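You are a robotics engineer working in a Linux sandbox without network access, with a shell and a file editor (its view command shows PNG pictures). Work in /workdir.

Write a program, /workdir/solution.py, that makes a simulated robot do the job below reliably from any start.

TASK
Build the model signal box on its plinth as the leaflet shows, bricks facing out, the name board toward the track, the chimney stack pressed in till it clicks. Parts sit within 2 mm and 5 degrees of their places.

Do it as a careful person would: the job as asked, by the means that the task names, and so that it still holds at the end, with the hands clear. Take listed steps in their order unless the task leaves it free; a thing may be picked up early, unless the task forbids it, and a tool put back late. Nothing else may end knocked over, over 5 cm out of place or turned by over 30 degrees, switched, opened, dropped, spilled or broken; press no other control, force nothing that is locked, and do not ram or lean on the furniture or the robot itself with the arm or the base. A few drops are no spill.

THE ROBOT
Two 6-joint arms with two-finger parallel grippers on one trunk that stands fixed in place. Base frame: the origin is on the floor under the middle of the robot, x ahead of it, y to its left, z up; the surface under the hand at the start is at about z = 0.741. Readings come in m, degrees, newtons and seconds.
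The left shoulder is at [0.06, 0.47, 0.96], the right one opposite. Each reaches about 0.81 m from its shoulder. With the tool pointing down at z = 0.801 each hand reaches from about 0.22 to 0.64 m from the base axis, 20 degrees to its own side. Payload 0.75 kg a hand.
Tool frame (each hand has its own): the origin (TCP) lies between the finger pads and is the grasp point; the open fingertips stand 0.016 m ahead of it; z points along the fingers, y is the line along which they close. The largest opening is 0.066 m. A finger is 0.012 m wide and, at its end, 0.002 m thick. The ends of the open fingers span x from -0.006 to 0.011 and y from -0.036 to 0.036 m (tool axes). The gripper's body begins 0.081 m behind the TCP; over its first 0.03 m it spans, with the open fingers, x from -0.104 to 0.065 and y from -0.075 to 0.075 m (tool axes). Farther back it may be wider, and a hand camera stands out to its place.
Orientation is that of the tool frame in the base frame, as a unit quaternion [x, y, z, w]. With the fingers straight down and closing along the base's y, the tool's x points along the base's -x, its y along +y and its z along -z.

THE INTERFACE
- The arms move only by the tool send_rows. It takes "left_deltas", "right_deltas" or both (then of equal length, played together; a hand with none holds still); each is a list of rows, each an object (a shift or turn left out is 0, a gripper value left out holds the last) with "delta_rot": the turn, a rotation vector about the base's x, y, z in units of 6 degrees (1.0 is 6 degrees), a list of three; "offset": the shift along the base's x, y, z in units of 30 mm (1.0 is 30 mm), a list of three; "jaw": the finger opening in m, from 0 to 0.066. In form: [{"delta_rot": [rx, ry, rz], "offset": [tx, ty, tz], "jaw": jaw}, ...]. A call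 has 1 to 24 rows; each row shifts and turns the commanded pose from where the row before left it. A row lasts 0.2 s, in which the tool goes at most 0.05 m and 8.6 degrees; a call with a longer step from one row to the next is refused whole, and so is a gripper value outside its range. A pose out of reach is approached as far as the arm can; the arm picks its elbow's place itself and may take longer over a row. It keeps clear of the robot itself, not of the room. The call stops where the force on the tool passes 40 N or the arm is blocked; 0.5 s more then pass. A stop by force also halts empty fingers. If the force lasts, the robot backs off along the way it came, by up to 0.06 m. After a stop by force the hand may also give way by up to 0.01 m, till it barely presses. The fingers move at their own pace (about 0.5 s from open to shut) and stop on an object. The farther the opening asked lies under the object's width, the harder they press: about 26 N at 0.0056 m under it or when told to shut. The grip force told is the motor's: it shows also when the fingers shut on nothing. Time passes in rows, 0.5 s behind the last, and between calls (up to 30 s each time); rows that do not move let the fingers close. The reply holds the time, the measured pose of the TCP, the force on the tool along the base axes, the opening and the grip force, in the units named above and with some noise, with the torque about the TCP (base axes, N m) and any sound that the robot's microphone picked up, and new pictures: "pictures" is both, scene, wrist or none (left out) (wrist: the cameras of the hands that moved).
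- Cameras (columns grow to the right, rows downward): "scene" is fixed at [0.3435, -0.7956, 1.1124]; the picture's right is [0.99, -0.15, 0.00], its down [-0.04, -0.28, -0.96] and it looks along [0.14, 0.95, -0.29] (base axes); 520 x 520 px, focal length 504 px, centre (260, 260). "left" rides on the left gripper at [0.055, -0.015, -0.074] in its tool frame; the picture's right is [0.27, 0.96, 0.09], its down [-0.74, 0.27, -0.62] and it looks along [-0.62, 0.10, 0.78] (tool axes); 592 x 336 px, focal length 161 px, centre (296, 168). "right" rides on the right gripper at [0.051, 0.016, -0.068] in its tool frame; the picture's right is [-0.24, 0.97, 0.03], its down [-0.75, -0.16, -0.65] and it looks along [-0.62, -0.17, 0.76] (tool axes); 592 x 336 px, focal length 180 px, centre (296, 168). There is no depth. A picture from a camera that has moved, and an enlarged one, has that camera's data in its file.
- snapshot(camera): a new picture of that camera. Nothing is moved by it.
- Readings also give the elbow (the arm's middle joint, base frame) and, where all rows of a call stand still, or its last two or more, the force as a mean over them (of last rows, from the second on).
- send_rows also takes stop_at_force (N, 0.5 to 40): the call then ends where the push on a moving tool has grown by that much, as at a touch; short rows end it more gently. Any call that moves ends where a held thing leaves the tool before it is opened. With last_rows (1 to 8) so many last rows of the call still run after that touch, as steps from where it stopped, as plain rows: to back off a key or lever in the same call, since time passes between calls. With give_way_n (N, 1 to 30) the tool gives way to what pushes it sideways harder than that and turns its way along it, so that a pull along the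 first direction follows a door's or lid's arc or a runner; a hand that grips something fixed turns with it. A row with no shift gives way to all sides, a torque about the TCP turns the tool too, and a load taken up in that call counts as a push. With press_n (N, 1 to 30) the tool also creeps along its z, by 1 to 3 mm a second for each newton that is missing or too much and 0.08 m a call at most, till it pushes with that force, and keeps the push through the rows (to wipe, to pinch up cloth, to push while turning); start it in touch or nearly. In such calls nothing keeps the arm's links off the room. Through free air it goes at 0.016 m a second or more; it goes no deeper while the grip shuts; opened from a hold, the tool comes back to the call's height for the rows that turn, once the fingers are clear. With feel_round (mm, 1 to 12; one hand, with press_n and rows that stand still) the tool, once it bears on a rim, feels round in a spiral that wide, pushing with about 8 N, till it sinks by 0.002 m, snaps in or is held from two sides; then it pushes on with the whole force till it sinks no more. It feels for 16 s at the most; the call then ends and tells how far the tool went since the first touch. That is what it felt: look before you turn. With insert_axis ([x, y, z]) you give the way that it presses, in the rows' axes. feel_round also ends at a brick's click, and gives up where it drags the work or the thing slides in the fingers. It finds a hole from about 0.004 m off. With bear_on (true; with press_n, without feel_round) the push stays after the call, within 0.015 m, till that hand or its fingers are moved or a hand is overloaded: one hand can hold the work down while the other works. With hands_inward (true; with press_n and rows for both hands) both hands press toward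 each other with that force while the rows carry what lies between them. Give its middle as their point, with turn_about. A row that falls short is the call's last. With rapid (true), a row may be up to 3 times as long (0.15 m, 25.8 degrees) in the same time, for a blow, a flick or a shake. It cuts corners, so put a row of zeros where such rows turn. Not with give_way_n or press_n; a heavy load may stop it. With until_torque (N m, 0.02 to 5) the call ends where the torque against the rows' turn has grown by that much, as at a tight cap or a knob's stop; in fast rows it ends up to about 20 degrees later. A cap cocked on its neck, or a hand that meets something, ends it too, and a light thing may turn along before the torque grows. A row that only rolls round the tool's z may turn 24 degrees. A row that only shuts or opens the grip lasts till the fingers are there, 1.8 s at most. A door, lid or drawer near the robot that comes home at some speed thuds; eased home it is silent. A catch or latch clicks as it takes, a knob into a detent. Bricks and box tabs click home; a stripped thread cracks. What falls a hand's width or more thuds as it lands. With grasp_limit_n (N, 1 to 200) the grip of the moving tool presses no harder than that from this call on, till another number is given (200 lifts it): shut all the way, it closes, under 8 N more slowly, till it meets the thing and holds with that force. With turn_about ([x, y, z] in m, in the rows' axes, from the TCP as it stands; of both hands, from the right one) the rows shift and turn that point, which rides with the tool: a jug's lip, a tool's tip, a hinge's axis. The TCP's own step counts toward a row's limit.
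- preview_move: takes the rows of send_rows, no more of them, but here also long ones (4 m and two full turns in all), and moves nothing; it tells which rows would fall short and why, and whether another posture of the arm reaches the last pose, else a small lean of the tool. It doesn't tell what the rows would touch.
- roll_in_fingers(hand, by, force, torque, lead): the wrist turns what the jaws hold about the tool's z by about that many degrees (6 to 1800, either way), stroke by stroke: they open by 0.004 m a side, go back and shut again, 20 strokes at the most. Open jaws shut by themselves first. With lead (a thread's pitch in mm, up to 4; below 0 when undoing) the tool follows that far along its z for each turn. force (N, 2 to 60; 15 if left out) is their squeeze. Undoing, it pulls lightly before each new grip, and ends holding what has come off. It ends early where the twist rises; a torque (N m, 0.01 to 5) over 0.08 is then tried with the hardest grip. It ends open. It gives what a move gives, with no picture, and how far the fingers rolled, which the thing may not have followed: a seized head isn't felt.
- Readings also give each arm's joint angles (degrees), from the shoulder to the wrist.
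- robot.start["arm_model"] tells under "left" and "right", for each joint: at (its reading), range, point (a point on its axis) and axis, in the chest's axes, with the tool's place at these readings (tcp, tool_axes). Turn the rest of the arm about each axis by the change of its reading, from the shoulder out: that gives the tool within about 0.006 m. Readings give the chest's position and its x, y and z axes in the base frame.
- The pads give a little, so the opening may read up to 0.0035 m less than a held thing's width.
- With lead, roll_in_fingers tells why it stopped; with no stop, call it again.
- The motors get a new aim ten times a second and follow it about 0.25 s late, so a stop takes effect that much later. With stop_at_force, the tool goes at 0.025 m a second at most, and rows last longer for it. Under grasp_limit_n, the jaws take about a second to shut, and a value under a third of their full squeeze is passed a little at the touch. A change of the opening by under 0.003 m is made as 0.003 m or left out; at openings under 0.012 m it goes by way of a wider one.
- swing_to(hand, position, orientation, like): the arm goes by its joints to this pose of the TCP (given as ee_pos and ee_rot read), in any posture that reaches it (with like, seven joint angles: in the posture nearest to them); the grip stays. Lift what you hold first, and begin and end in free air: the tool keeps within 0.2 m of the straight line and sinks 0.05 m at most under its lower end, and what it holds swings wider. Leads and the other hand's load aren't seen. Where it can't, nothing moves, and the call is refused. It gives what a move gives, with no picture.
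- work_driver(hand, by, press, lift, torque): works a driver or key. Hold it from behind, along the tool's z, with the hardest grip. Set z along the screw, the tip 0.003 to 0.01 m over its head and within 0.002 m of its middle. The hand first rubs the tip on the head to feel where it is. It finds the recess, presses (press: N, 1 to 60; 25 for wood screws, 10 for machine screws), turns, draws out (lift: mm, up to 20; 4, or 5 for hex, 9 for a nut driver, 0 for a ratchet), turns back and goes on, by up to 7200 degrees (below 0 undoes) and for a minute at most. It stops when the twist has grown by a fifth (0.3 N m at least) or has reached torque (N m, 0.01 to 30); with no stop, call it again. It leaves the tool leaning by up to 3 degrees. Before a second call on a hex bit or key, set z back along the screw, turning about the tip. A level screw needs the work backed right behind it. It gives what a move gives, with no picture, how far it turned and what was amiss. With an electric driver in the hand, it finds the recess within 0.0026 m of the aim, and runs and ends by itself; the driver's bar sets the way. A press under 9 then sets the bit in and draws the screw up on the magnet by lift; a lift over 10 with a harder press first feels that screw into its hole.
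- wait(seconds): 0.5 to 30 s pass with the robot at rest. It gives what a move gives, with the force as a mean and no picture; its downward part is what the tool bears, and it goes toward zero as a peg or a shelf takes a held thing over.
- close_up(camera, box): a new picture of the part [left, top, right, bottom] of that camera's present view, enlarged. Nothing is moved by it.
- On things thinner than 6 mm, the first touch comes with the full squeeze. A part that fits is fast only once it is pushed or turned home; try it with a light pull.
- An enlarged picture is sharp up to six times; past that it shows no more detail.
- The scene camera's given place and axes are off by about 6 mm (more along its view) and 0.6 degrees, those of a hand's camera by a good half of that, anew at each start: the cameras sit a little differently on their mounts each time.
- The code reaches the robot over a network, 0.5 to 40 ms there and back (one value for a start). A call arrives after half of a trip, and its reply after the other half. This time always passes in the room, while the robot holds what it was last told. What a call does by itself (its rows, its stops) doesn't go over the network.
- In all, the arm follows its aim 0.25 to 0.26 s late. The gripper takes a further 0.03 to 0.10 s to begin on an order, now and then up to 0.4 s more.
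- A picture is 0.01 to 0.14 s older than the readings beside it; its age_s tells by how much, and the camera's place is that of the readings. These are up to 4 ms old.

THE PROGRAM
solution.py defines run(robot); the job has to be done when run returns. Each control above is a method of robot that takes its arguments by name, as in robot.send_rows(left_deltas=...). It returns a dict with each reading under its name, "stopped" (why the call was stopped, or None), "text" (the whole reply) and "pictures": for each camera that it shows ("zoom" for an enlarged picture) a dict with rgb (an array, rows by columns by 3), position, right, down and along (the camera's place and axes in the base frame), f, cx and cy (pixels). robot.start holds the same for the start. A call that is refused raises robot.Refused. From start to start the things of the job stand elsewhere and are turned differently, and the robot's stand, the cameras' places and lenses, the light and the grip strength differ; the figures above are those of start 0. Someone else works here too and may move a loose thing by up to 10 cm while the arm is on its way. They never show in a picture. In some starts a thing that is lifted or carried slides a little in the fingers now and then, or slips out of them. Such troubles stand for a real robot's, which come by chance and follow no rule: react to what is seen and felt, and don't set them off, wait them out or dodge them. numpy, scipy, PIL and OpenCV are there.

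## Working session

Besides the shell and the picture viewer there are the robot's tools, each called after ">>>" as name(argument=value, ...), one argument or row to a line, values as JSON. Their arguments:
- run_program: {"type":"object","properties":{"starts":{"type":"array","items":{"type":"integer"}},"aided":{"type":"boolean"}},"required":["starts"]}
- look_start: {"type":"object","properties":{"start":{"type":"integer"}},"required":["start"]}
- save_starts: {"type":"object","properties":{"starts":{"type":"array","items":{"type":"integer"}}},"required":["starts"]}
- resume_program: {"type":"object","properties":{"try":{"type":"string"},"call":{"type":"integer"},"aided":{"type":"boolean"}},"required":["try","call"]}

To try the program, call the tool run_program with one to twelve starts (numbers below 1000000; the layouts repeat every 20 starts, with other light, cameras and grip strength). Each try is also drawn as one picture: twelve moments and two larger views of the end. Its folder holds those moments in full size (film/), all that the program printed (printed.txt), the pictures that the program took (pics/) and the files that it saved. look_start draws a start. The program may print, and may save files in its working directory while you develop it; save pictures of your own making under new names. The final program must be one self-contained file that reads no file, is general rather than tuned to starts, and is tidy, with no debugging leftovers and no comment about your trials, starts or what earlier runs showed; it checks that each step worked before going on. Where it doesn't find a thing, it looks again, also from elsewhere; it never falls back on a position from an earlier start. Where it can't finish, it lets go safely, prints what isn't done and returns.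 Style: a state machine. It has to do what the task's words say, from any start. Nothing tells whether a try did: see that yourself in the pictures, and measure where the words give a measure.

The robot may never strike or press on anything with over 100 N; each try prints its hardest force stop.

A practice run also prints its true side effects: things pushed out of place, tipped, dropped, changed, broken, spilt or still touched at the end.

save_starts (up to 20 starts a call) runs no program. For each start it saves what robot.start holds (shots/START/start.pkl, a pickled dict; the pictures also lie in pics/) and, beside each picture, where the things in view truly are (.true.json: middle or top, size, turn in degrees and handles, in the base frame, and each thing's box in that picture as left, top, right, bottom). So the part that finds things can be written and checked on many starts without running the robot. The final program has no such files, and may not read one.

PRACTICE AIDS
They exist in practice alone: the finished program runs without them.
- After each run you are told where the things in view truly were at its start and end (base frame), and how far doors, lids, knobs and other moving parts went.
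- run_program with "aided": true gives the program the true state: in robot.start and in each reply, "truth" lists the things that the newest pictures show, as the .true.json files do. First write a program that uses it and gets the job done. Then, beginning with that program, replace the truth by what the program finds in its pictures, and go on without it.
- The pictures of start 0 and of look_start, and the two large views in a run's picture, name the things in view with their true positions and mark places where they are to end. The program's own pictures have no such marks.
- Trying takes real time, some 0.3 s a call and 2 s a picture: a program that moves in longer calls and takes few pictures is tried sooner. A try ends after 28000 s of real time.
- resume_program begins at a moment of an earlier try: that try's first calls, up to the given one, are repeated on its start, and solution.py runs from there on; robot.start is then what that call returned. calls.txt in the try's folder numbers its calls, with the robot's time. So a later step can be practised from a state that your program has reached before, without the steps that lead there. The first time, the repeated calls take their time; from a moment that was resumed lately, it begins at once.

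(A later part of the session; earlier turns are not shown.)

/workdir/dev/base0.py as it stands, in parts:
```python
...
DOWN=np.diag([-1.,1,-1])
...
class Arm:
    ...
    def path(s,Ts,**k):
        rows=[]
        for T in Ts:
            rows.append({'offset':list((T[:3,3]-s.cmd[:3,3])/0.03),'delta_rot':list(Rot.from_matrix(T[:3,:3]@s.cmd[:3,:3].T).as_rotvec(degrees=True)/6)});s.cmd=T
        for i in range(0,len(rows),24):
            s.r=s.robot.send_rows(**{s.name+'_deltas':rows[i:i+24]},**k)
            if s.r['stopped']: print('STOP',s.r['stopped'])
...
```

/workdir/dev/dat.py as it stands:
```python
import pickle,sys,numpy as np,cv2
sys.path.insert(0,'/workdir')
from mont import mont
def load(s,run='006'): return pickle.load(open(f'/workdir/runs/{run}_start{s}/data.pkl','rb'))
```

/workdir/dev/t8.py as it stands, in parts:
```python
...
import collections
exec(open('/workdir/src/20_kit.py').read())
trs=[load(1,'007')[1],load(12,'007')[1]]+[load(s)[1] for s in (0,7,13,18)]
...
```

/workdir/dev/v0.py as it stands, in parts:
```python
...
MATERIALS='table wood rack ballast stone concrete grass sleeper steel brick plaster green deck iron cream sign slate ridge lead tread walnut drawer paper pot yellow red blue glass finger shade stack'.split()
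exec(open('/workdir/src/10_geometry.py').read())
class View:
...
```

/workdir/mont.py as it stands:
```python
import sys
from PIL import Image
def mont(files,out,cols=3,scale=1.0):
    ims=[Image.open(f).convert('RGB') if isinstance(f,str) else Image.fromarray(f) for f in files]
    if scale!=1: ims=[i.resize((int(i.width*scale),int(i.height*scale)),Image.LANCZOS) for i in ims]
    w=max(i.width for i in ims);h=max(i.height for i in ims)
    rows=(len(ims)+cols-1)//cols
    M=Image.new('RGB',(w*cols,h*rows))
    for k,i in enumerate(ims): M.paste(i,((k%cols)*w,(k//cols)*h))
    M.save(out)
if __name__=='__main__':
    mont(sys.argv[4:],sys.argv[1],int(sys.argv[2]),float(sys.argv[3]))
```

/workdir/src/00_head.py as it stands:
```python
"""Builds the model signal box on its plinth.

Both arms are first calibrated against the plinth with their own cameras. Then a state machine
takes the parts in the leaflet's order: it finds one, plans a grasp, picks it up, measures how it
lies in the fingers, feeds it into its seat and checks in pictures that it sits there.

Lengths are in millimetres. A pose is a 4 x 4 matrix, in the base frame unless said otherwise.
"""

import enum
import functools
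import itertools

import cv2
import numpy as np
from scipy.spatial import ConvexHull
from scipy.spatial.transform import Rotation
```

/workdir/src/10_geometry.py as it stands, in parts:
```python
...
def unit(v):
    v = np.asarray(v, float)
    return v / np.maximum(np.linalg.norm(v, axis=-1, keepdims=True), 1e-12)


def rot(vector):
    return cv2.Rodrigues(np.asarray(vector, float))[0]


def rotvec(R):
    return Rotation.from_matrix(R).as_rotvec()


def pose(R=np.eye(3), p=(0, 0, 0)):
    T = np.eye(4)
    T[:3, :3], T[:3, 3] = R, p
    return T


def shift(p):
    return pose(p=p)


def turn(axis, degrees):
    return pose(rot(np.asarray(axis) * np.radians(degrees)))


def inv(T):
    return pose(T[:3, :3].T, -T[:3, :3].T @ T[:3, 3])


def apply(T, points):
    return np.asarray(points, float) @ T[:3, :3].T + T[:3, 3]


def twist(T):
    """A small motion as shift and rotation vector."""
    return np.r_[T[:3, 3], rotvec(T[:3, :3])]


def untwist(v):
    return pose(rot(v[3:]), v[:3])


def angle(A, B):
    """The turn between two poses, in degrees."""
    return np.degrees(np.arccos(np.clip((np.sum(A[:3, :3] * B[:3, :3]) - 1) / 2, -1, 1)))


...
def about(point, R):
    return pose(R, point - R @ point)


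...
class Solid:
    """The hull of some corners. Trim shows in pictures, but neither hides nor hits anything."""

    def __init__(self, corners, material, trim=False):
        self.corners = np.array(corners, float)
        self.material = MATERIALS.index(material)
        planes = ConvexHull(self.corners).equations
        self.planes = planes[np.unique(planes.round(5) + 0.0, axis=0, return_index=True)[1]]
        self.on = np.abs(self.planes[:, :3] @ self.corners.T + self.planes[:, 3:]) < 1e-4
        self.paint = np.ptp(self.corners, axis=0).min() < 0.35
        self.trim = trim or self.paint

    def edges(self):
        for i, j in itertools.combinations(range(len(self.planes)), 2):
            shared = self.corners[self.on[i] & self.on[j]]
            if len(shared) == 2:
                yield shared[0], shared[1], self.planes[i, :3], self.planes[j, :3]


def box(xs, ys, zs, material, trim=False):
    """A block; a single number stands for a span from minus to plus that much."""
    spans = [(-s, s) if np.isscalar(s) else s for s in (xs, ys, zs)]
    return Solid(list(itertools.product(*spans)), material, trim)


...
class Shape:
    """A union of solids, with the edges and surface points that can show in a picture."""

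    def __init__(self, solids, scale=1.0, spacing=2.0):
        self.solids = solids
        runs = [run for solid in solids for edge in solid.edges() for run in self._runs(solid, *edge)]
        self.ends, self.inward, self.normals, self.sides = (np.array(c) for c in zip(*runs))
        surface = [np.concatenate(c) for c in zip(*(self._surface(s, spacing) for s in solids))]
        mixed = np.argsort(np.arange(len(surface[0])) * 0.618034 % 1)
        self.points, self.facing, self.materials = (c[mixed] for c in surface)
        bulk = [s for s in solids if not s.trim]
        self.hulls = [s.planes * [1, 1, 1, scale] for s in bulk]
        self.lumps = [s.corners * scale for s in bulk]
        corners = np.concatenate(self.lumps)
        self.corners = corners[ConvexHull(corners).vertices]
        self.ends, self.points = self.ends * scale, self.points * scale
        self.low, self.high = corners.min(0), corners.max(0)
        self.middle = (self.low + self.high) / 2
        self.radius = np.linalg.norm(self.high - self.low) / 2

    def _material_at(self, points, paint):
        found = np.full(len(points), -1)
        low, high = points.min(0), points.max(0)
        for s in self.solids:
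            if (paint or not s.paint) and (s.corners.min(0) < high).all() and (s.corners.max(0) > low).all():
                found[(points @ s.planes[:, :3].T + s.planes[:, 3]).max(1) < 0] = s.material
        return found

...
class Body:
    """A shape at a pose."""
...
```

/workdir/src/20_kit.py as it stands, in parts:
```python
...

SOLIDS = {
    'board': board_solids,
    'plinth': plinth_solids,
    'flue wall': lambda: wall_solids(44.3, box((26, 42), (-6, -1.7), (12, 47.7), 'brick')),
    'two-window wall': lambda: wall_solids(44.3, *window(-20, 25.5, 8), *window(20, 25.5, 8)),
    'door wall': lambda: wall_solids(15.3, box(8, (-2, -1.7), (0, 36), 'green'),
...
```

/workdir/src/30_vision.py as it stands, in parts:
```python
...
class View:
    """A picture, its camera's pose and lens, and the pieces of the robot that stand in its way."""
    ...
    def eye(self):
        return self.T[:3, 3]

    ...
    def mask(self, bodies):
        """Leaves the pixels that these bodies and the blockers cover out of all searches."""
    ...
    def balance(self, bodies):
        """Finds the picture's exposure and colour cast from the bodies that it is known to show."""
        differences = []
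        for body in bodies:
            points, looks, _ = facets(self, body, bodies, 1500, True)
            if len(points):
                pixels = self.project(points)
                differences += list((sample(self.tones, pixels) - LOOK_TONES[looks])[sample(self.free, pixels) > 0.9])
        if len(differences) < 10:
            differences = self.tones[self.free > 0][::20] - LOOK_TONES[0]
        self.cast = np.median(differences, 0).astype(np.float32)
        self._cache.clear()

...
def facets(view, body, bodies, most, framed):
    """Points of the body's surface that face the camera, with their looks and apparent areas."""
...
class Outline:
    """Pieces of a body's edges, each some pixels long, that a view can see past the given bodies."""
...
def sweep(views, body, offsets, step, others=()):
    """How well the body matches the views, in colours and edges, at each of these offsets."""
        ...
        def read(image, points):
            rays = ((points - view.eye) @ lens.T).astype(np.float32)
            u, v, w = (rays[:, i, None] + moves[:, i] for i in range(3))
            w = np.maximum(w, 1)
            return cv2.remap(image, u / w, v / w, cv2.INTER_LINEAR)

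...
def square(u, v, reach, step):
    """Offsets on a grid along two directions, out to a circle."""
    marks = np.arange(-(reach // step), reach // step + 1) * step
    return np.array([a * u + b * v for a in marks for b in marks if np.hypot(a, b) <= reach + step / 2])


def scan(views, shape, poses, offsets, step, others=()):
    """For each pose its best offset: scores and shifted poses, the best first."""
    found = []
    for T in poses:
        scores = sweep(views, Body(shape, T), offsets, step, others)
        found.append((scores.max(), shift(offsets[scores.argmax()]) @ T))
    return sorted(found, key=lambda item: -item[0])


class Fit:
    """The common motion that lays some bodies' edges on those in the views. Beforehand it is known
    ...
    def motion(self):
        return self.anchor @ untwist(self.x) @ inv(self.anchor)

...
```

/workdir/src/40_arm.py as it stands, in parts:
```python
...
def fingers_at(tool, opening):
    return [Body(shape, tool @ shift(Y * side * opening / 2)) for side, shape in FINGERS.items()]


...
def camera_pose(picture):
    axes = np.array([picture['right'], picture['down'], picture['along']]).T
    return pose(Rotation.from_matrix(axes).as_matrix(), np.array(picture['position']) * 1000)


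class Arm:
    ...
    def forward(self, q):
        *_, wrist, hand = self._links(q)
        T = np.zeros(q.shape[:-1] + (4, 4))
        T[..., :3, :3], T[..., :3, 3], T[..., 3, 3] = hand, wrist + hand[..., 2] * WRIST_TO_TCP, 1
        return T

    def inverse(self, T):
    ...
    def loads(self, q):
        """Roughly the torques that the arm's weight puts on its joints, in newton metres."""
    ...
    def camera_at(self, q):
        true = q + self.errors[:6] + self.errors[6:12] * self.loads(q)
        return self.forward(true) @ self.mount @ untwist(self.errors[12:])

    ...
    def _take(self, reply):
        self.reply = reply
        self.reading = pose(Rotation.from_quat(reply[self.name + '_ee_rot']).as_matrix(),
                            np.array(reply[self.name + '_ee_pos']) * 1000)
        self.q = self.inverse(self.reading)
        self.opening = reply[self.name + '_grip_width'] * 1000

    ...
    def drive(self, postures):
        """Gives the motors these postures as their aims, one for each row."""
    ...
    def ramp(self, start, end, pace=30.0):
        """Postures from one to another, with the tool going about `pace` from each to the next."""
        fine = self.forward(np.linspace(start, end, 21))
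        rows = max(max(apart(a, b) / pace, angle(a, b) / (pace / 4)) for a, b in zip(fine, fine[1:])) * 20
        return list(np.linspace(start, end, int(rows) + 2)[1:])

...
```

```bash
cd /workdir; python3 - <<'E'
s=open('src/10_geometry.py').read()
s=s.replace("def __init__(self, solids, scale=1.0, spacing=2.0):","def __init__(self, solids, spacing):")
s=s.replace("[s.planes * [1, 1, 1, scale] for s in bulk]","[s.planes for s in bulk]").replace("[s.corners * scale for s in bulk]","[s.corners for s in bulk]")
s=s.replace("        self.ends, self.points = self.ends * scale, self.points * scale\n","")
s=s.replace("""    def _material_at(""","""    def scaled(self, factor):
        other = copy.copy(self)
        for name in ('ends', 'points', 'corners', 'low', 'high', 'middle', 'radius'):
            setattr(other, name, getattr(self, name) * factor)
        other.hulls = [planes * [1, 1, 1, factor] for planes in self.hulls]
        other.lumps = [corners * factor for corners in self.lumps]
        return other

    def _material_at(""",1)
open('src/10_geometry.py','w').write(s)
s=open('src/00_head.py').read().replace("import enum","import copy\nimport enum");open('src/00_head.py','w').write(s)
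s=open('src/20_kit.py').read()
s=s.replace("""SOLIDS = {
""","""SOLIDS = {
    'table': lambda: [box(420, (-170, 240), (-12, -11), 'table')],
""")
s+='''

@functools.cache
def full_size(name):
    return Shape(SOLIDS[name](), {'table': 12, 'board': 8, 'plinth': 3}.get(name, 1.2))
'''
open('src/20_kit.py','w').write(s)
s=open('src/30_vision.py').read()
s=s.replace("def scan(views, shape, poses,","def scan(views, shapes, poses,").replace("scores = sweep(views, Body(shape, T), offsets, step, others)","scores = sum(sweep(views, Body(shape, T), offsets, step, others) for shape in shapes)")
s=s.replace("facets(self, body, bodies, 1500, True)","facets(self, body, bodies, 6000, True)")
open('src/30_vision.py','w').write(s)
E
cat > src/50_site.py <<'E'


# ---------------------------------------------------------------------------------------------
# What is known of the work place
# ---------------------------------------------------------------------------------------------

class Relief:
    """A map of how high things stand, with a margin round each."""

    CELL, HALF = 1.0, 800

    def __init__(self, site, bodies):
        self.back = inv(site.T)
        x, y = np.meshgrid(*[np.arange(-self.HALF, self.HALF, dtype=np.float32)] * 2, sparse=True)
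        low, high = site.board.shape.low, site.board.shape.high
        behind = np.clip((y - high[1] - 55) * 1.7, 0, 300)
        beside = np.clip((abs(x) - high[0] - 70) * 1.5, 0, 70)
        self.heights = np.maximum(behind, beside).astype(np.float32) + np.float32(low[2])
        for body in bodies:
            for corners in body.shape.lumps:
                self._stamp(apply(self.back @ body.T, corners))
        self._widened = {}

    def _stamp(self, corners):
        low = np.clip(np.floor(corners.min(0)[:2]).astype(int), -self.HALF, self.HALF - 1)
        high = np.clip(np.ceil(corners.max(0)[:2]).astype(int), -self.HALF, self.HALF - 1) + 1
        x, y = np.meshgrid(np.arange(low[0], high[0]), np.arange(low[1], high[1]))
        planes = ConvexHull(corners).equations
        level = -(x[..., None] * planes[:, 0] + y[..., None] * planes[:, 1] + planes[:, 3] - 0.4)
        roofs = planes[:, 2] > -1e-3
        top = (level[..., roofs] / np.maximum(planes[roofs, 2], 1e-3)).min(-1)
        bottom = (level[..., ~roofs] / planes[~roofs, 2]).max(-1)
        cells = y + self.HALF, x + self.HALF
        self.heights[cells] = np.maximum(self.heights[cells], np.where(top > bottom, top, -np.inf))

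    def headroom(self, points, margin):
        """How far each point is above the highest thing within the margin round it."""
        if margin not in self._widened:
            disc = cv2.getStructuringElement(cv2.MORPH_ELLIPSE, (2 * margin + 1,) * 2)
            self._widened[margin] = cv2.dilate(self.heights, disc)
        local = apply(self.back, points)
        cells = np.clip(local[..., :2].round().astype(int) + self.HALF, 0, 2 * self.HALF - 1)
        return local[..., 2] - self._widened[margin][cells[..., 1], cells[..., 0]]


class Site:
    """The plinth's pose, the kit's scale, and the parts that have been found."""

    def __init__(self):
        self.parts = {}
        self.built = []
        self.place(shift((400, 0, 750)) @ turn(Z, -90), 0.96)

    def place(self, T, scale):
        self.T, self.scale = T, scale
        self.shapes = {name: full_size(name).scaled(scale) for name in SOLIDS}
        self.table, self.board, self.plinth = (Body(self.shapes[name], T) for name in ('table', 'board', 'plinth'))

    def point(self, x, y, z):
        return apply(self.T, np.array([x, y, z]) * self.scale)

    def bodies(self, but=None):
        return [self.board, self.plinth, *(body for name, body in self.parts.items() if name != but)]

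    def relief(self, but=None):
        return Relief(self, self.bodies(but))


class Cameras:
    """Takes enlarged pictures, and finds from the plinth exactly where they were taken."""

    def __init__(self, robot, site, arms):
        self.robot, self.site, self.arms = robot, site, arms
        self.lenses = {name: (p['f'], np.array([p['cx'], p['cy']]), np.array(p['rgb'].shape[1::-1]))
                       for name, p in robot.start['pictures'].items()}
        self.scene_pose = camera_pose(robot.start['pictures']['scene'])

    def pose_of(self, name):
        return self.scene_pose if name == 'scene' else self.arms[name].camera_at(self.arms[name].q)

    def window(self, name, centre, zoom, T=None):
        """A view of the part of the camera's picture round that pixel."""
        size = self.lenses[name][2]
        half = size / 2 / np.clip(zoom, 1, 6)
        centre = np.clip(centre, half, size - half)
        box_ = np.r_[centre - half, centre + half].round().astype(int).tolist()
        picture = self.robot.close_up(camera=name, box=box_)['pictures']['zoom']
        T = self.pose_of(name) if T is None else T
        blockers = []
        for arm in self.arms.values():
            if arm.name == name:
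                blockers += fingers_at(T @ arm.camera_to_tool, arm.opening)
            elif name == 'scene':
                blockers += [Body(HAND, arm.tool), *fingers_at(arm.tool, arm.opening)]
        view = View(np.asarray(picture['rgb']), picture['f'], np.array([picture['cx'], picture['cy']]) - 0.5, T, blockers)
        self.prepare(view)
        return view

    def prepare(self, view):
        view.mask([])
        view.balance([self.site.table, self.site.board, self.site.plinth])

    def whole(self, name):
        return self.window(name, self.lenses[name][1], 1)

    def close_on(self, name, points, T=None):
        """A view that just holds these points."""
        f, centre, size = self.lenses[name]
        q = apply(inv(self.pose_of(name) if T is None else T), points)
        pixels = np.clip(q[:, :2] / np.maximum(q[:, 2:], 1) * f + centre, 0, size)
        low, high = pixels.min(0), pixels.max(0)
        return self.window(name, (low + high) / 2, (size / (high - low + 10)).min(), T)

    def move_views(self, views, motion):
        """Corrects the views' poses so that the world seems to make that motion."""
        for view in views:
            view.T = inv(motion) @ view.T
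            view.blockers = [Body(body.shape, inv(motion) @ body.T) for body in view.blockers]

    def home_in(self, view, reach, twist_reach, depths=(0,)):
        """Roughly corrects a view whose picture of the plinth may be that far off and turned."""
        site = self.site
        ray = unit(site.plinth.middle - view.eye)
        u = unit(np.cross(ray, view.T[:3, 1]))
        step = max(reach / 20, 3)
        poses = [shift(ray * depth) @ about(site.plinth.middle, rot(ray * np.radians(a))) @ site.T
                 for a in np.arange(-(twist_reach // 2), twist_reach // 2 + 1) * 2 for depth in depths]
        offsets = square(u, np.cross(ray, u), reach, step)
        _, T = scan([view], [site.board.shape, site.plinth.shape], poses, offsets, 1.5 * step)[0]
        self.move_views([view], T @ inv(site.T))
        self.prepare(view)

    def register(self, views, bodies, spread, reaches=(4, 3, 2), others=()):
        """Corrects views taken from one place by the edges of bodies whose poses are known."""
        fit = Fit(views, bodies, others, views[0].T, [spread[0]] * 3 + [spread[1]] * 3, reaches)
        self.move_views(views, fit.motion)
        return fit


class Calibration:
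    """Estimates the plinth's pose, the kit's scale and the arms' errors from sightings of the plinth."""

    UNMODELLED = np.diag(np.r_[[0.3] * 3, [0.002] * 3] ** 2)

    def __init__(self, site, arms):
        self.site, self.arms = site, list(arms)
        self.start, self.start_scale = site.T, site.scale
        self.spreads = np.concatenate([[20, 20, 10, 0.03, 0.04], *[Arm.ERROR_SPREADS] * len(self.arms)])
        self.x = np.zeros(len(self.spreads))
        self.sightings = {arm: [] for arm in self.arms}

    def add(self, arm, camera, information):
        seen = inv(self.site.T) @ camera
        seen[:3, 3] /= self.site.scale
        whiten = np.linalg.inv(np.linalg.cholesky(4 * np.linalg.inv(information) + self.UNMODELLED))
        self.sightings[arm].append((arm.q, seen, whiten))
        for _ in range(2):
            misfit = self._misfit(self.x)
            slopes = np.array([self._misfit(self.x + d) - misfit for d in np.eye(len(self.x)) * 1e-3]).T * 1e3
            weights = np.ones(len(misfit))
            for _ in range(6):
                normal = slopes.T * weights @ slopes + np.eye(len(self.x))
                change = -np.linalg.solve(normal, slopes.T @ (weights * misfit) + self.x)
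                left = np.square(misfit + slopes @ change).reshape(-1, 6).mean(1)
                weights = np.repeat(1 / (1 + left / 4), 6)
            self.x += change
        self.site.place(*self._unpack(self.x))

    def _unpack(self, x):
        values = x * self.spreads
        for arm, errors in zip(self.arms, values[5:].reshape(len(self.arms), -1)):
            arm.errors = errors
        return self.start @ pose(rot(Z * values[3]), values[:3]), self.start_scale + values[4]

    def _misfit(self, x):
        T, scale = self._unpack(x)
        misfits = []
        for arm, sightings in self.sightings.items():
            if sightings:
                q, seen, whiten = (np.array(c) for c in zip(*sightings))
                seen[:, :3, 3] *= scale
                off = np.linalg.inv(arm.camera_at(q)) @ T @ seen
                misfits += list(np.einsum('nij,nj->ni', whiten, np.c_[off[:, :3, 3], rotvec(off[:, :3, :3])]))
        return np.concatenate(misfits)
E
cat > dev/lib.py <<'E'
import glob,sys,pickle,time,json,os
sys.path.insert(0,'/workdir')
from mont import mont
for f in sorted(glob.glob('/workdir/src/*.py')): exec(compile(open(f).read(),f,'exec'))
exec(open('/workdir/dev/common.py').read())
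E
cat > dev/common.py <<'E'

import pickle,time
np.set_printoptions(precision=2,suppress=True,linewidth=200)
TN={'floor':'socketed floor','stairs':'green stair unit','desk':'model desk','stove':'model stove','cabin':'glazed cabin','roof':'slate roof','chimney':'brick chimney stack','plinth':'signal box plinth','board':'signal box kit board'}
def tpose(t): return pose(rot([0,0,np.radians(t['yaw'])]),[t['centre'][0]*1000,t['centre'][1]*1000,t['foot_top_z'][0]*1000])
def tw(T): return twist(T)*[1,1,1,57.3,57.3,57.3]
def draw(v,bs,sc=1,others=(),g=0.75):
    im=cv2.resize((255*(v.rgb/255.)**g).astype(np.uint8),None,fx=sc,fy=sc,interpolation=cv2.INTER_CUBIC)
    for i,b in enumerate(bs):
        o=Outline(v,b,(*v.blockers,*bs,*others),6)
        for p,d in zip(o.pixels,o.along): cv2.line(im,tuple((((p-d*.25+.5)*sc-.5)*16).astype(int)),tuple((((p+d*.25+.5)*sc-.5)*16).astype(int)),(0,255,255) if i else (255,0,255),1,cv2.LINE_AA,4)
    return im
E
cat > dev/t9.py <<'E'
from lib import *
from dat import load
class R: pass
def mm(T): T=T.copy();T[:3,3]*=1000;return T
t=time.time();Site();print('shapes',time.time()-t)
ims=[]
for st in (0,7,13,18):
    o,tr=load(st);r=R();r.start=pickle.load(open(f'/workdir/shots/{st}/start.pkl','rb'))
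    site=Site();arms={n:Arm(r,n) for n in('left','right')};cams=Cameras(r,site,arms)
    def get(p,T=None):
        r.close_up=lambda **k:{'pictures':{'zoom':p}}
        if p['cam']!='scene': a=arms[p['cam']];a.q=a.inverse(mm(p['read']));a.opening=p['jaw']*1000
        return cams.window(p['cam'],np.zeros(2),1,T)
    for a in arms.values(): a.q=a.inverse(shift((300,330*a.side,1080))@DOWN)
    t=time.time();v=get(o[0])
    for reach,step,yaws,zs in ((240,12,range(-30,31,4),(0,)),(24,4,range(-4,5),(-16,0,16))):
        sc,T=scan([v],[site.board.shape,site.plinth.shape],[site.T@turn(Z,a)@shift(Z*z) for a in yaws for z in zs],square(X,Y,reach,step),step)[0]
        site.place(T,site.scale);cams.prepare(v)
    f=Fit([v],[site.board,site.plinth],[],site.T,[20,20,20,1,1,3]);T=f.motion@site.T
    print(st,sc,f.share,tw(inv(tpose(tr[TN['plinth']]))@T),time.time()-t)
    site.place(shift(T[:3,3])@turn(Z,np.degrees(np.arctan2(T[1,0],T[0,0]))),site.scale)
    ims.append(draw(v,[Body(site.plinth.shape,T),Body(site.board.shape,T)],.65))
    cal=Calibration(site,arms.values())
    for n,a in arms.items():
        t=time.time();v=get([p for p in o if p['tag']=='tips' and p['cam']==n][0]);F=v.blockers;v.blockers=[];v.mask([])
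        g=np.array(list(itertools.product(np.arange(-10.5,11,1.5),repeat=3)))
        d=g[sum(sweep([v],b,g,1.5) for b in F).argmax()]
        f=Fit([v],[Body(b.shape,shift(d)@b.T) for b in F],[],v.T,[3,3,3,.3,.3,.3],(8,6,4,3,2,2))
        new=inv(v.T)@f.motion@shift(d)@v.T@a.camera_to_tool;print('  fingers',f.share,inv(new)[:3,3]-inv(a.camera_to_tool)[:3,3],angle(new,a.camera_to_tool),time.time()-t);a.camera_to_tool=new
        out=[];t=time.time()
        for i,p in enumerate(o):
            if p['tag']=='wide' and p['cam']==n:
                v=get(p);T0=v.T;k=len(cal.sightings[a]);B=[site.plinth,site.board]
                if k<4: cams.home_in(v,60 if k<1 else 30,8 if k<1 else 4,(-20,0,20) if k<1 else (0,))
                cams.register([v],B,(10,2));z=get(o[i+1],v.T);f=cams.register([v,z],B,(10,2),(3,2))
                e=tw(inv(T0)@v.T);out.append((f.share,np.linalg.norm(e[:3]),np.linalg.norm(e[3:])))
                if f.share>.55: cal.add(a,v.T,f.information)
        print(np.array(out).T,time.time()-t);print(np.degrees(a.errors[:12]),a.errors[12:15],tw(a.mount@untwist(a.errors[12:])@a.camera_to_tool))
    print('   plinth',tw(inv(tpose(tr[TN['plinth']]))@site.T),site.scale,tr[TN['board']]['size'][0]/.64)
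    ims.append(draw(v,B));ims.append(draw(z,B))
mont(ims,'/tmp/a.png',3,.85)
E
cd dev; export OMP_NUM_THREADS=1; python3 t9.py
```

```text
shapes 1.2322161197662354
0 0.3668731689037879 0.5538709334921696 [23.12  9.91 13.91  0.45 -0.93 -0.2 ] 0.3761308193206787
  fingers 0.7694095971773136 [ 3.78 -3.06 -1.94] 0.33513139231156536 0.0372617244720459
[[ 0.96  0.92  0.92  0.88  0.92  0.94  0.94  0.96  0.95  0.94  0.92  0.7   0.92  0.96  0.96  0.97  0.92  0.91  0.95  0.92  0.96  0.96  0.95  0.94]
 [31.02  2.37  4.68  2.11  2.8   1.12  0.72  1.44  0.76  0.84  1.41  4.24  1.99  0.91  0.98  1.18  0.87  1.87  0.65  0.57  0.94  1.16  1.39  0.78]
 [ 2.69  1.24  0.98  0.35  1.01  0.3   0.39  0.37  0.36  0.37  0.34  1.21  0.5   0.49  0.52  0.21  0.35  0.41  0.21  0.2   0.44  0.57  0.34  0.38]] 2.671400547027588
[-0.3   0.15  0.63  0.74  0.79  1.95  0.    0.01 -0.17  0.15  0.31  0.  ] [-0.89 -3.23 -5.54] [ 3.38  0.36 16.37  0.05 -0.19  0.34]
  fingers 0.9358093830982558 [-6.23 -2.65 -3.77] 0.25543386707413557 0.03626298904418945
[[ 0.95  0.88  0.92  0.96  0.89  0.9   0.94  0.88  0.84  0.89  0.96  0.93  0.91  0.89  0.92  0.94  0.94  0.93  0.9   0.9   0.96  0.9   0.89  0.9 ]
 [ 7.95 10.43  2.2   1.3   0.56  1.47  0.63  0.62  1.68  0.74  0.59  0.42  0.42  1.73  1.35  0.33  0.88  0.59  0.75  0.18  0.08  0.42  0.29  1.14]
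 [ 3.06  0.5   0.25  0.4   0.47  0.57  0.25  0.32  0.35  0.46  0.33  0.32  0.38  0.54  0.23  0.21  0.15  0.13  0.18  0.3   0.11  0.11  0.39  0.56]] 3.025723934173584
[ 0.07  0.33  0.36 -0.76  1.84  2.19  0.    0.01 -0.23  0.4   0.36  0.  ] [-1.64  6.47  0.53] [ 3.54  0.14 17.03 -0.07  0.08 -0.15]
   plinth [ 0.68 -3.14 -1.59  0.    0.   -0.18] 0.996311023672764 0.9953125
7 0.48921913490975233 0.6024604998206855 [ 4.19  0.02 -6.17  0.26 -0.96 -0.99] 0.3504352569580078
  fingers 0.8920899309618587 [-3.41 -0.65 -1.94] 0.49886829573383634 0.03795456886291504
[[0.77 0.9  0.92 0.79 0.9  0.91 0.96 0.9  0.94 0.97 0.96 0.96 0.66 0.89 0.94 0.95 0.93 0.9  0.94 0.96 0.96 0.96 0.94 0.92]
 [9.08 9.31 2.73 2.52 1.58 1.58 1.74 0.44 0.65 1.78 0.63 0.85 2.54 0.93 0.3  1.19 1.2  0.73 0.76 1.18 1.84 0.8  1.99 0.52]
 [4.55 2.79 0.44 0.84 0.41 0.26 0.33 0.28 0.14 0.25 0.26 0.2  0.68 0.27 0.09 0.13 0.3  0.31 0.14 0.16 0.34 0.36 0.53 0.13]] 3.1025614738464355
[-0.5   0.09 -1.26 -0.35  0.39 -4.64  0.   -0.01  0.23  0.52  0.36  0.  ] [-0.33  2.93 -1.13] [ 3.52  0.19 16.04  0.11 -0.18  0.42]
  fingers 0.9060904757633159 [-0.64  1.37 -5.32] 0.1882508476618525 0.042563438415527344
[[ 0.66  0.92  0.92  0.91  0.91  0.87  0.87  0.92  0.89  0.93  0.9   0.85  0.91  0.87  0.88  0.87  0.95  0.94  0.85  0.9   0.92  0.94  0.94  0.93]
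 [16.3   8.85  0.62  2.98  2.62  1.84  2.52  1.6   0.91  0.64  3.44  1.35  1.48  1.12  0.61  0.74  1.41  1.38  0.93  0.69  0.99  1.69  1.35  0.48]
 [ 8.85  1.75  0.17  0.51  0.39  0.32  0.44  0.2   0.29  0.09  0.45  0.35  0.56  0.34  0.14  0.3   0.16  0.36  0.25  0.11  0.25  0.09  0.33  0.18]] 2.9203221797943115
[-1.24 -0.52  0.72  3.57 -0.42  4.54  0.    0.04 -0.13  0.01 -0.04  0.  ] [ 0.9   3.61 -7.13] [ 3.58  0.31 14.56 -0.01  0.05  0.07]
   plinth [-1.36  0.66  0.74  0.    0.   -0.01] 0.9905035569864208 0.9859375
13 0.4722130230592005 0.6193606303449749 [-4.35 12.9  -8.45  0.23 -0.42  0.94] 0.3315143585205078
  fingers 0.9331603323708194 [2.32 0.48 0.85] 0.30064717225316645 0.0427861213684082
[[ 0.95  0.94  0.95  0.91  0.9   0.96  0.88  0.92  0.94  0.95  0.9   0.9   0.92  0.94  0.92  0.91  0.93  0.9   0.97  0.92  0.95  0.93  0.93  0.92]
 [14.25  7.53  3.74  3.61  3.82  1.21  0.97  2.5   1.11  0.99  2.51  0.42  0.95  1.77  0.8   1.79  1.18  1.51  0.66  1.4   0.48  0.5   0.58  1.07]
 [ 2.94  0.57  0.48  0.95  0.78  0.25  0.21  0.36  0.15  0.49  0.43  0.12  0.27  0.75  0.6   0.46  0.31  0.44  0.48  0.43  0.12  0.3   0.36  0.27]] 2.4368889331817627
[ 0.51  0.43  0.63  0.92  1.19  2.37  0.    0.03 -0.45  0.16  0.43  0.  ] [ 1.45 -2.88 -2.76] [ 3.51  0.04 15.19 -0.03 -0.15  0.22]
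  fingers 0.8778774099334173 [ 2.92 -6.74  3.18] 0.12720811016862724 0.03380012512207031
[[ 0.92  0.91  0.9   0.95  0.88  0.9   0.94  0.95  0.95  0.93  0.9   0.94  0.86  0.89  0.92  0.87  0.92  0.95  0.9   0.89  0.89  0.94  0.91  0.93]
 [16.37  9.78  2.72  1.67  3.34  1.51  1.    0.96  1.57  1.32  2.02  1.38  1.01  1.97  0.98  1.04  1.01  0.88  0.29  1.16  0.99  1.28  0.41  0.6 ]
 [ 8.5   1.1   0.42  0.38  0.44  0.49  0.78  0.29  0.57  0.25  0.45  0.51  0.28  0.82  0.33  0.35  0.24  0.3   0.44  0.22  0.2   0.59  0.22  0.27]] 2.8199565410614014
[-1.79 -0.79 -0.16  5.05  0.65  5.23  0.    0.05  0.08  0.06 -0.4   0.  ] [-7.27 -1.78 -0.67] [ 3.59  0.32 14.52  0.02  0.28  0.09]
   plinth [-1.06 -0.16  2.47  0.    0.    0.29] 0.9594814419339719 0.9546874999999999
18 0.604682941906403 0.6840895923225102 [ 28.17  10.73 -10.07  -0.2   -0.15  -0.34] 0.2936058044433594
  fingers 0.9263367003340781 [ 1.32 -4.36 -3.68] 0.3315779473538405 0.03272843360900879
[[ 0.92  0.93  0.92  0.88  0.93  0.85  0.93  0.84  0.89  0.89  0.94  0.85  0.9   0.88  0.88  0.91  0.93  0.89  0.86  0.9   0.9   0.84  0.87  0.92]
 [35.45 12.57  2.39  1.18  0.76  0.88  0.71  0.58  1.61  1.1   0.59  0.83  0.68  0.64  0.46  0.91  1.01  0.38  0.96  0.36  0.25  0.56  0.41  0.85]
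 [ 4.19  0.82  0.49  0.25  0.22  0.16  0.22  0.04  0.24  0.32  0.25  0.31  0.06  0.12  0.15  0.26  0.26  0.18  0.21  0.09  0.37  0.19  0.12  0.16]] 2.2938694953918457
[-1.71  0.43 -0.38  3.34  0.07 -0.18  0.   -0.01  0.02  0.39  0.06  0.  ] [-3.5  -1.44 -5.09] [ 3.48  0.   17.03  0.01 -0.1   0.03]
  fingers 0.8720237400903009 [-0.53 -1.47  7.07] 0.19274365263052465 0.0341796875
[[ 0.88  0.63  0.91  0.9   0.91  0.92  0.97  0.95  0.9   0.88  0.9   0.93  0.88  0.94  0.9   0.9   0.95  0.84  0.88  0.9   0.93  0.91  0.91  0.94]
 [ 9.49  2.43 12.74  4.93  2.35  1.15  1.24  0.71  1.47  0.66  1.76  0.32  0.23  0.42  0.34  0.85  1.01  0.62  0.86  0.36  0.9   0.47  0.61  0.73]
 [ 3.22  0.48  0.83  1.16  0.28  0.3   0.17  0.06  0.5   0.29  0.58  0.21  0.22  0.12  0.05  0.09  0.16  0.2   0.2   0.11  0.09  0.15  0.13  0.15]] 3.1058921813964844
[-0.39 -0.23 -0.04  2.81 -2.   -1.01  0.    0.01  0.03  0.35 -0.36  0.  ] [-2.25 -4.13  4.14] [ 3.49  0.06 15.76 -0.15 -0.1  -0.15]
   plinth [-4.93  2.61  0.18  0.    0.    0.6 ] 0.9239786087886364 0.9234374999999999
```

```bash
cd /workdir/dev; export OMP_NUM_THREADS=1; sed -i 's/^    ims.append(draw(v,B));/    pickle.dump(({a.name:(s,a.camera_to_tool) for a,s in cal.sightings.items()},tpose(tr[TN["plinth"]]),tr[TN["board"]]["size"][0]\/.64),open(f"\/tmp\/sight{st}.pkl","wb"));ims.append(draw(v,B));/' t9.py; python3 t9.py >/dev/null; cat > t10.py <<'E'
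from lib import *
class R: pass
for st in (0,7,13,18):
    r=R();r.start=pickle.load(open(f'/workdir/shots/{st}/start.pkl','rb'));S,P,sc=pickle.load(open(f'/tmp/sight{st}.pkl','rb'))
    for n,(s,c2t) in S.items():
        a=Arm(r,n);q,seen,wh=(np.array(c) for c in zip(*s));M=shift((3.5,0,16))@inv(c2t);L=a.loads(q);q0=q-q.mean(0)
        def res(p):
            t=q+p[:6]+p[6:12]*L+p[23:29]*np.sin(q0)+p[29:35]*(np.cos(q0)-1)+p[35:41]*np.tanh(L/.05)+p[41:47]*np.sin(2*q0)+p[47:53]*np.cos(2*q0)
            se=seen.copy();se[:,:3,3]*=sc+p[22]
            off=np.linalg.inv(a.forward(t)@M@untwist(p[12:18]))@P@pose(rot(Z*p[21]),p[18:21])@se
            return np.c_[off[:,:3,3],rotvec(off[:,:3,:3])]
        for name,k1,k2,k3 in (('base',0,0,0),('sin',.02,0,0),('play',0,.01,0),('sin2',0,0,.01)):
            sig=np.r_[[.05]*6,[.005]*3,[.03]*3,[1]*3,[.004]*3,1,1,1,.01,.003,[k1]*12,[k2]*6,[k3]*12];u=np.zeros(len(sig))
            f=lambda u:np.einsum('nij,nj->ni',wh,res(u*sig)).ravel()
            for it in range(4):
                r0=f(u);J=np.array([f(u+d*1e-3)-r0 for d in np.eye(len(u))]).T*1e3;w=np.ones(len(r0))
                for _ in range(6):
                    du=-np.linalg.solve(J.T*w@J+np.eye(len(u)),J.T@(w*r0)+u);w=np.repeat(1/(1+np.square(r0+J@du).reshape(-1,6).mean(1)/4),6)
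                u+=du
            p=u*sig;print(st,n,name,np.median(abs(res(p)),0)*1.48*[1,1,1,57,57,57],np.degrees({'base':p[6:12],'sin':p[23:35],'play':p[35:41],'sin2':p[41:]}[name]),p[12:15],p[22].round(4))
E
python3 t10.py
```

```text
0 left base [0.82 0.84 0.47 0.27 0.24 0.11] [ 0.   0.  -0.2  0.1  0.3  0. ] [ 0.47 -0.24  0.17] 0.0011
0 left sin [0.56 0.77 0.54 0.23 0.15 0.14] [ 0.05  0.42 -0.18 -0.11 -0.47 -0.15  0.28  0.07  0.61  0.2  -0.15 -0.04] [ 0.51 -0.07 -0.04] 0.0008
0 left play [0.8  0.84 0.55 0.26 0.23 0.12] [0.   0.01 0.03 0.13 0.01 0.  ] [ 0.49 -0.26  0.16] 0.0012
0 left sin2 [0.63 0.78 0.51 0.21 0.22 0.13] [ 0.04  0.23 -0.07  0.   -0.24  0.1   0.04 -0.    0.18  0.09 -0.11  0.01] [ 0.47 -0.1  -0.03] 0.0012
0 right base [0.32 0.3  0.29 0.16 0.14 0.2 ] [ 0.    0.01 -0.23  0.36  0.35  0.  ] [ 0.1  -0.33  0.44] 0.0015
0 right sin [0.3  0.24 0.42 0.14 0.15 0.12] [-0.44  0.05 -0.23 -0.35 -0.08 -0.13  0.08 -0.11  0.43 -0.2  -0.21 -0.11] [ 0.05  0.62 -0.37] -0.002
0 right play [0.38 0.31 0.3  0.17 0.16 0.2 ] [ 0.    0.01  0.01 -0.08 -0.02  0.  ] [ 0.09 -0.33  0.45] 0.0014
0 right sin2 [0.29 0.28 0.4  0.18 0.13 0.19] [-0.31 -0.03 -0.11  0.08 -0.02  0.08 -0.02 -0.01  0.1   0.02 -0.01 -0.08] [ 0.06  0.93 -0.59] -0.0027
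7 left base [0.37 0.75 0.39 0.11 0.11 0.15] [ 0.   -0.    0.3   0.51  0.17  0.  ] [ 0.36 -0.39  0.35] 0.0044
7 left sin [0.35 0.8  0.44 0.14 0.12 0.11] [-0.41 -0.   -0.62 -0.66 -0.41 -0.08  0.34 -0.58  0.1  -0.21  0.68  0.04] [ 0.37  0.5  -0.36] 0.0
7 left play [0.37 0.73 0.39 0.13 0.13 0.15] [ 0.   -0.   -0.05  0.06  0.02  0.  ] [ 0.38 -0.39  0.34] 0.0045
7 left sin2 [0.34 0.83 0.43 0.13 0.15 0.12] [-0.25 -0.1  -0.35 -0.44 -0.21  0.06  0.09 -0.24  0.04 -0.04  0.21 -0.06] [ 0.37  0.6  -0.38] -0.0003
7 right base [0.58 0.44 0.48 0.2  0.12 0.11] [ 0.    0.02 -0.15 -0.03  0.08  0.  ] [ 0.1   0.17 -0.33] 0.0024
7 right sin [0.5  0.49 0.36 0.22 0.11 0.09] [-0.17 -0.07 -0.46  0.09 -0.39 -0.02  0.28  0.27 -0.05 -0.08  0.55  0.05] [ 0.11  0.37 -0.28] -0.0022
7 right play [0.56 0.47 0.52 0.21 0.11 0.11] [ 0.   -0.01  0.03  0.03  0.03  0.  ] [ 0.1   0.18 -0.34] 0.0024
7 right sin2 [0.51 0.49 0.43 0.21 0.1  0.12] [-0.11 -0.13 -0.26  0.13 -0.21  0.    0.08  0.08 -0.03 -0.01  0.22 -0.03] [ 0.12  0.4  -0.3 ] -0.0024
13 left base [0.58 0.59 0.58 0.19 0.17 0.3 ] [ 0.    0.02 -0.43  0.19  0.47  0.  ] [ 0.06 -0.32  0.05] 0.0027
13 left sin [0.62 0.56 0.57 0.18 0.18 0.16] [-0.13  0.68 -0.21  0.57 -0.23 -0.06 -0.04  0.46 -0.02  0.23 -0.32  0.06] [ 0.11  0.07 -0.3 ] 0.0015
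13 left play [0.56 0.6  0.57 0.2  0.16 0.28] [0.   0.02 0.02 0.08 0.04 0.  ] [ 0.07 -0.33  0.06] 0.0027
13 left sin2 [0.53 0.51 0.66 0.17 0.13 0.16] [-0.06  0.43 -0.17  0.01 -0.17  0.16  0.01  0.26  0.02  0.01 -0.12 -0.07] [ 0.11  0.06 -0.25] 0.0016
13 right base [0.45 0.39 0.28 0.13 0.16 0.32] [ 0.    0.02  0.07  0.04 -0.19  0.  ] [ 0.33  0.51 -0.43] 0.003
13 right sin [0.47 0.44 0.35 0.13 0.12 0.16] [-0.15 -0.36 -0.39  0.05 -0.37 -0.17 -0.36 -0.39  0.25  0.42 -0.21 -0.04] [ 0.32  0.81 -0.62] -0.0002
13 right play [0.45 0.38 0.25 0.12 0.15 0.33] [ 0.   -0.01 -0.02 -0.07 -0.03  0.  ] [ 0.32  0.5  -0.41] 0.0028
13 right sin2 [0.43 0.38 0.32 0.14 0.14 0.26] [-0.23 -0.29 -0.3   0.34 -0.26  0.05 -0.15 -0.1   0.08  0.13 -0.07 -0.08] [ 0.4   1.37 -0.97] -0.0029
18 left base [0.42 0.25 0.22 0.07 0.09 0.09] [ 0.   -0.    0.01  0.34  0.02  0.  ] [ 0.09 -0.48  0.4 ] 0.0008
18 left sin [0.32 0.27 0.22 0.07 0.08 0.09] [-0.02  0.1  -0.12 -0.05 -0.19 -0.05  0.45  0.39 -0.06  0.08 -0.25 -0.02] [ 0.08 -0.41  0.33] 0.0006
18 left play [0.41 0.23 0.21 0.08 0.1  0.09] [ 0.    0.01 -0.01  0.01  0.02  0.  ] [ 0.09 -0.47  0.39] 0.0008
18 left sin2 [0.29 0.26 0.24 0.07 0.08 0.09] [ 0.02  0.01 -0.02 -0.3  -0.07 -0.02  0.13  0.06  0.    0.04 -0.09 -0.03] [ 0.08 -0.51  0.4 ] 0.0013
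18 right base [0.45 0.36 0.29 0.07 0.15 0.12] [ 0.    0.01  0.07  0.39 -0.45  0.  ] [-0.19  0.16 -0.17] 0.0001
18 right sin [0.44 0.25 0.23 0.07 0.13 0.1 ] [ 0.14  0.13 -0.32  0.08 -0.21 -0.01 -0.73  0.7   0.04  0.65 -0.23  0.03] [-0.2  -0.12  0.18] -0.0008
18 right play [0.44 0.38 0.27 0.06 0.16 0.12] [ 0.   -0.02 -0.   -0.02 -0.04  0.  ] [-0.19  0.17 -0.17] 0.0001
18 right sin2 [0.44 0.27 0.26 0.06 0.12 0.1 ] [ 0.09  0.15 -0.21  0.01 -0.14 -0.04 -0.23  0.33  0.02  0.21 -0.08  0.05] [-0.2  -0.17  0.24] -0.0008
```

View /tmp/a.png

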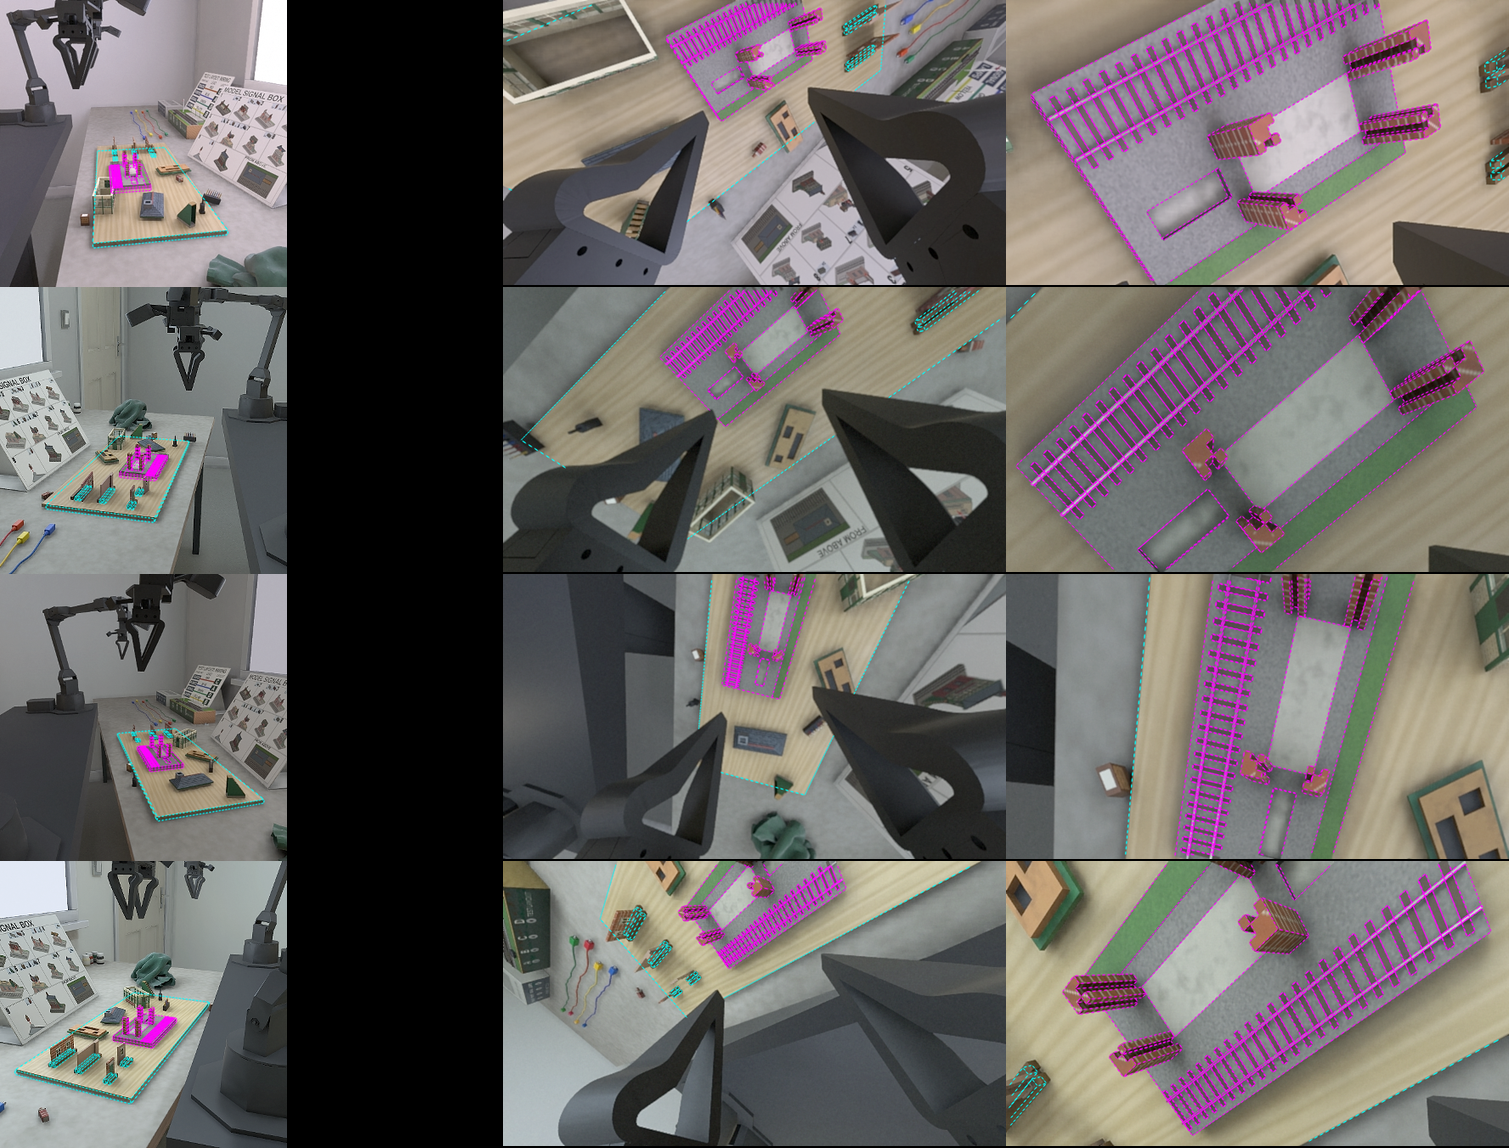

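```bash
cd /workdir
cat > dev/e1.py <<'E'

def run(robot):
    rng=np.random.default_rng(0)
    arms={n:Arm(robot,n) for n in('left','right')}
    for a in arms.values(): a.drive(a.ramp(a.aim,a.home));print(a.reading[:3,3])
    a=arms['left']
    for T,mag,n in ((shift((400,20,880))@turn(X,-30)@turn(Z,-90)@DOWN,1,3),(shift((400,20,880))@turn(X,-30)@turn(Z,-90)@DOWN,1,1),(shift((400,20,880))@turn(X,-30)@turn(Z,-90)@DOWN,2,3),(shift((420,40,880))@turn(Y,-35)@DOWN,1,3)):
        q=a.inverse(T);print('q',np.degrees(q),mag,n);a.drive(a.ramp(a.aim,q))
        back=np.radians([1.2,-3.5,-2,2.5,2.5,3])*mag;lag=np.zeros(6)
        for k in range(9):
            qt=q+np.radians(rng.uniform(-.2,.2,6));aim=qt+lag;up=aim+back*[0,1,0,0,0,0]
            a.drive([aim+back]*3+list(np.linspace(aim+back,up,n+1)[1:])+[up]+list(np.linspace(up,aim,4)[1:])+[aim])
            e=qt-a.q;s=f'{np.degrees(e)} {a.forward(qt)[:3,3]-a.reading[:3,3]}';lag+=e*(1 if k<1 else .5)
            if k>4:
                q0=a.q;p0=a.reading[:3,3];a.drive([aim+np.radians([0,.3*i,0,0,0,0]) for i in (1,2,3,3)]);s+=f' plunge {np.degrees(a.q-q0)} {a.reading[:3,3]-p0}'
            if k==2:
                q0=a.q;a._take(robot.wait(seconds=3));s+=f' wait {np.degrees(a.q-q0)}'
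            print(s)
E
cat src/*.py dev/common.py dev/e1.py > solution.py
```

```text
(no output)
```

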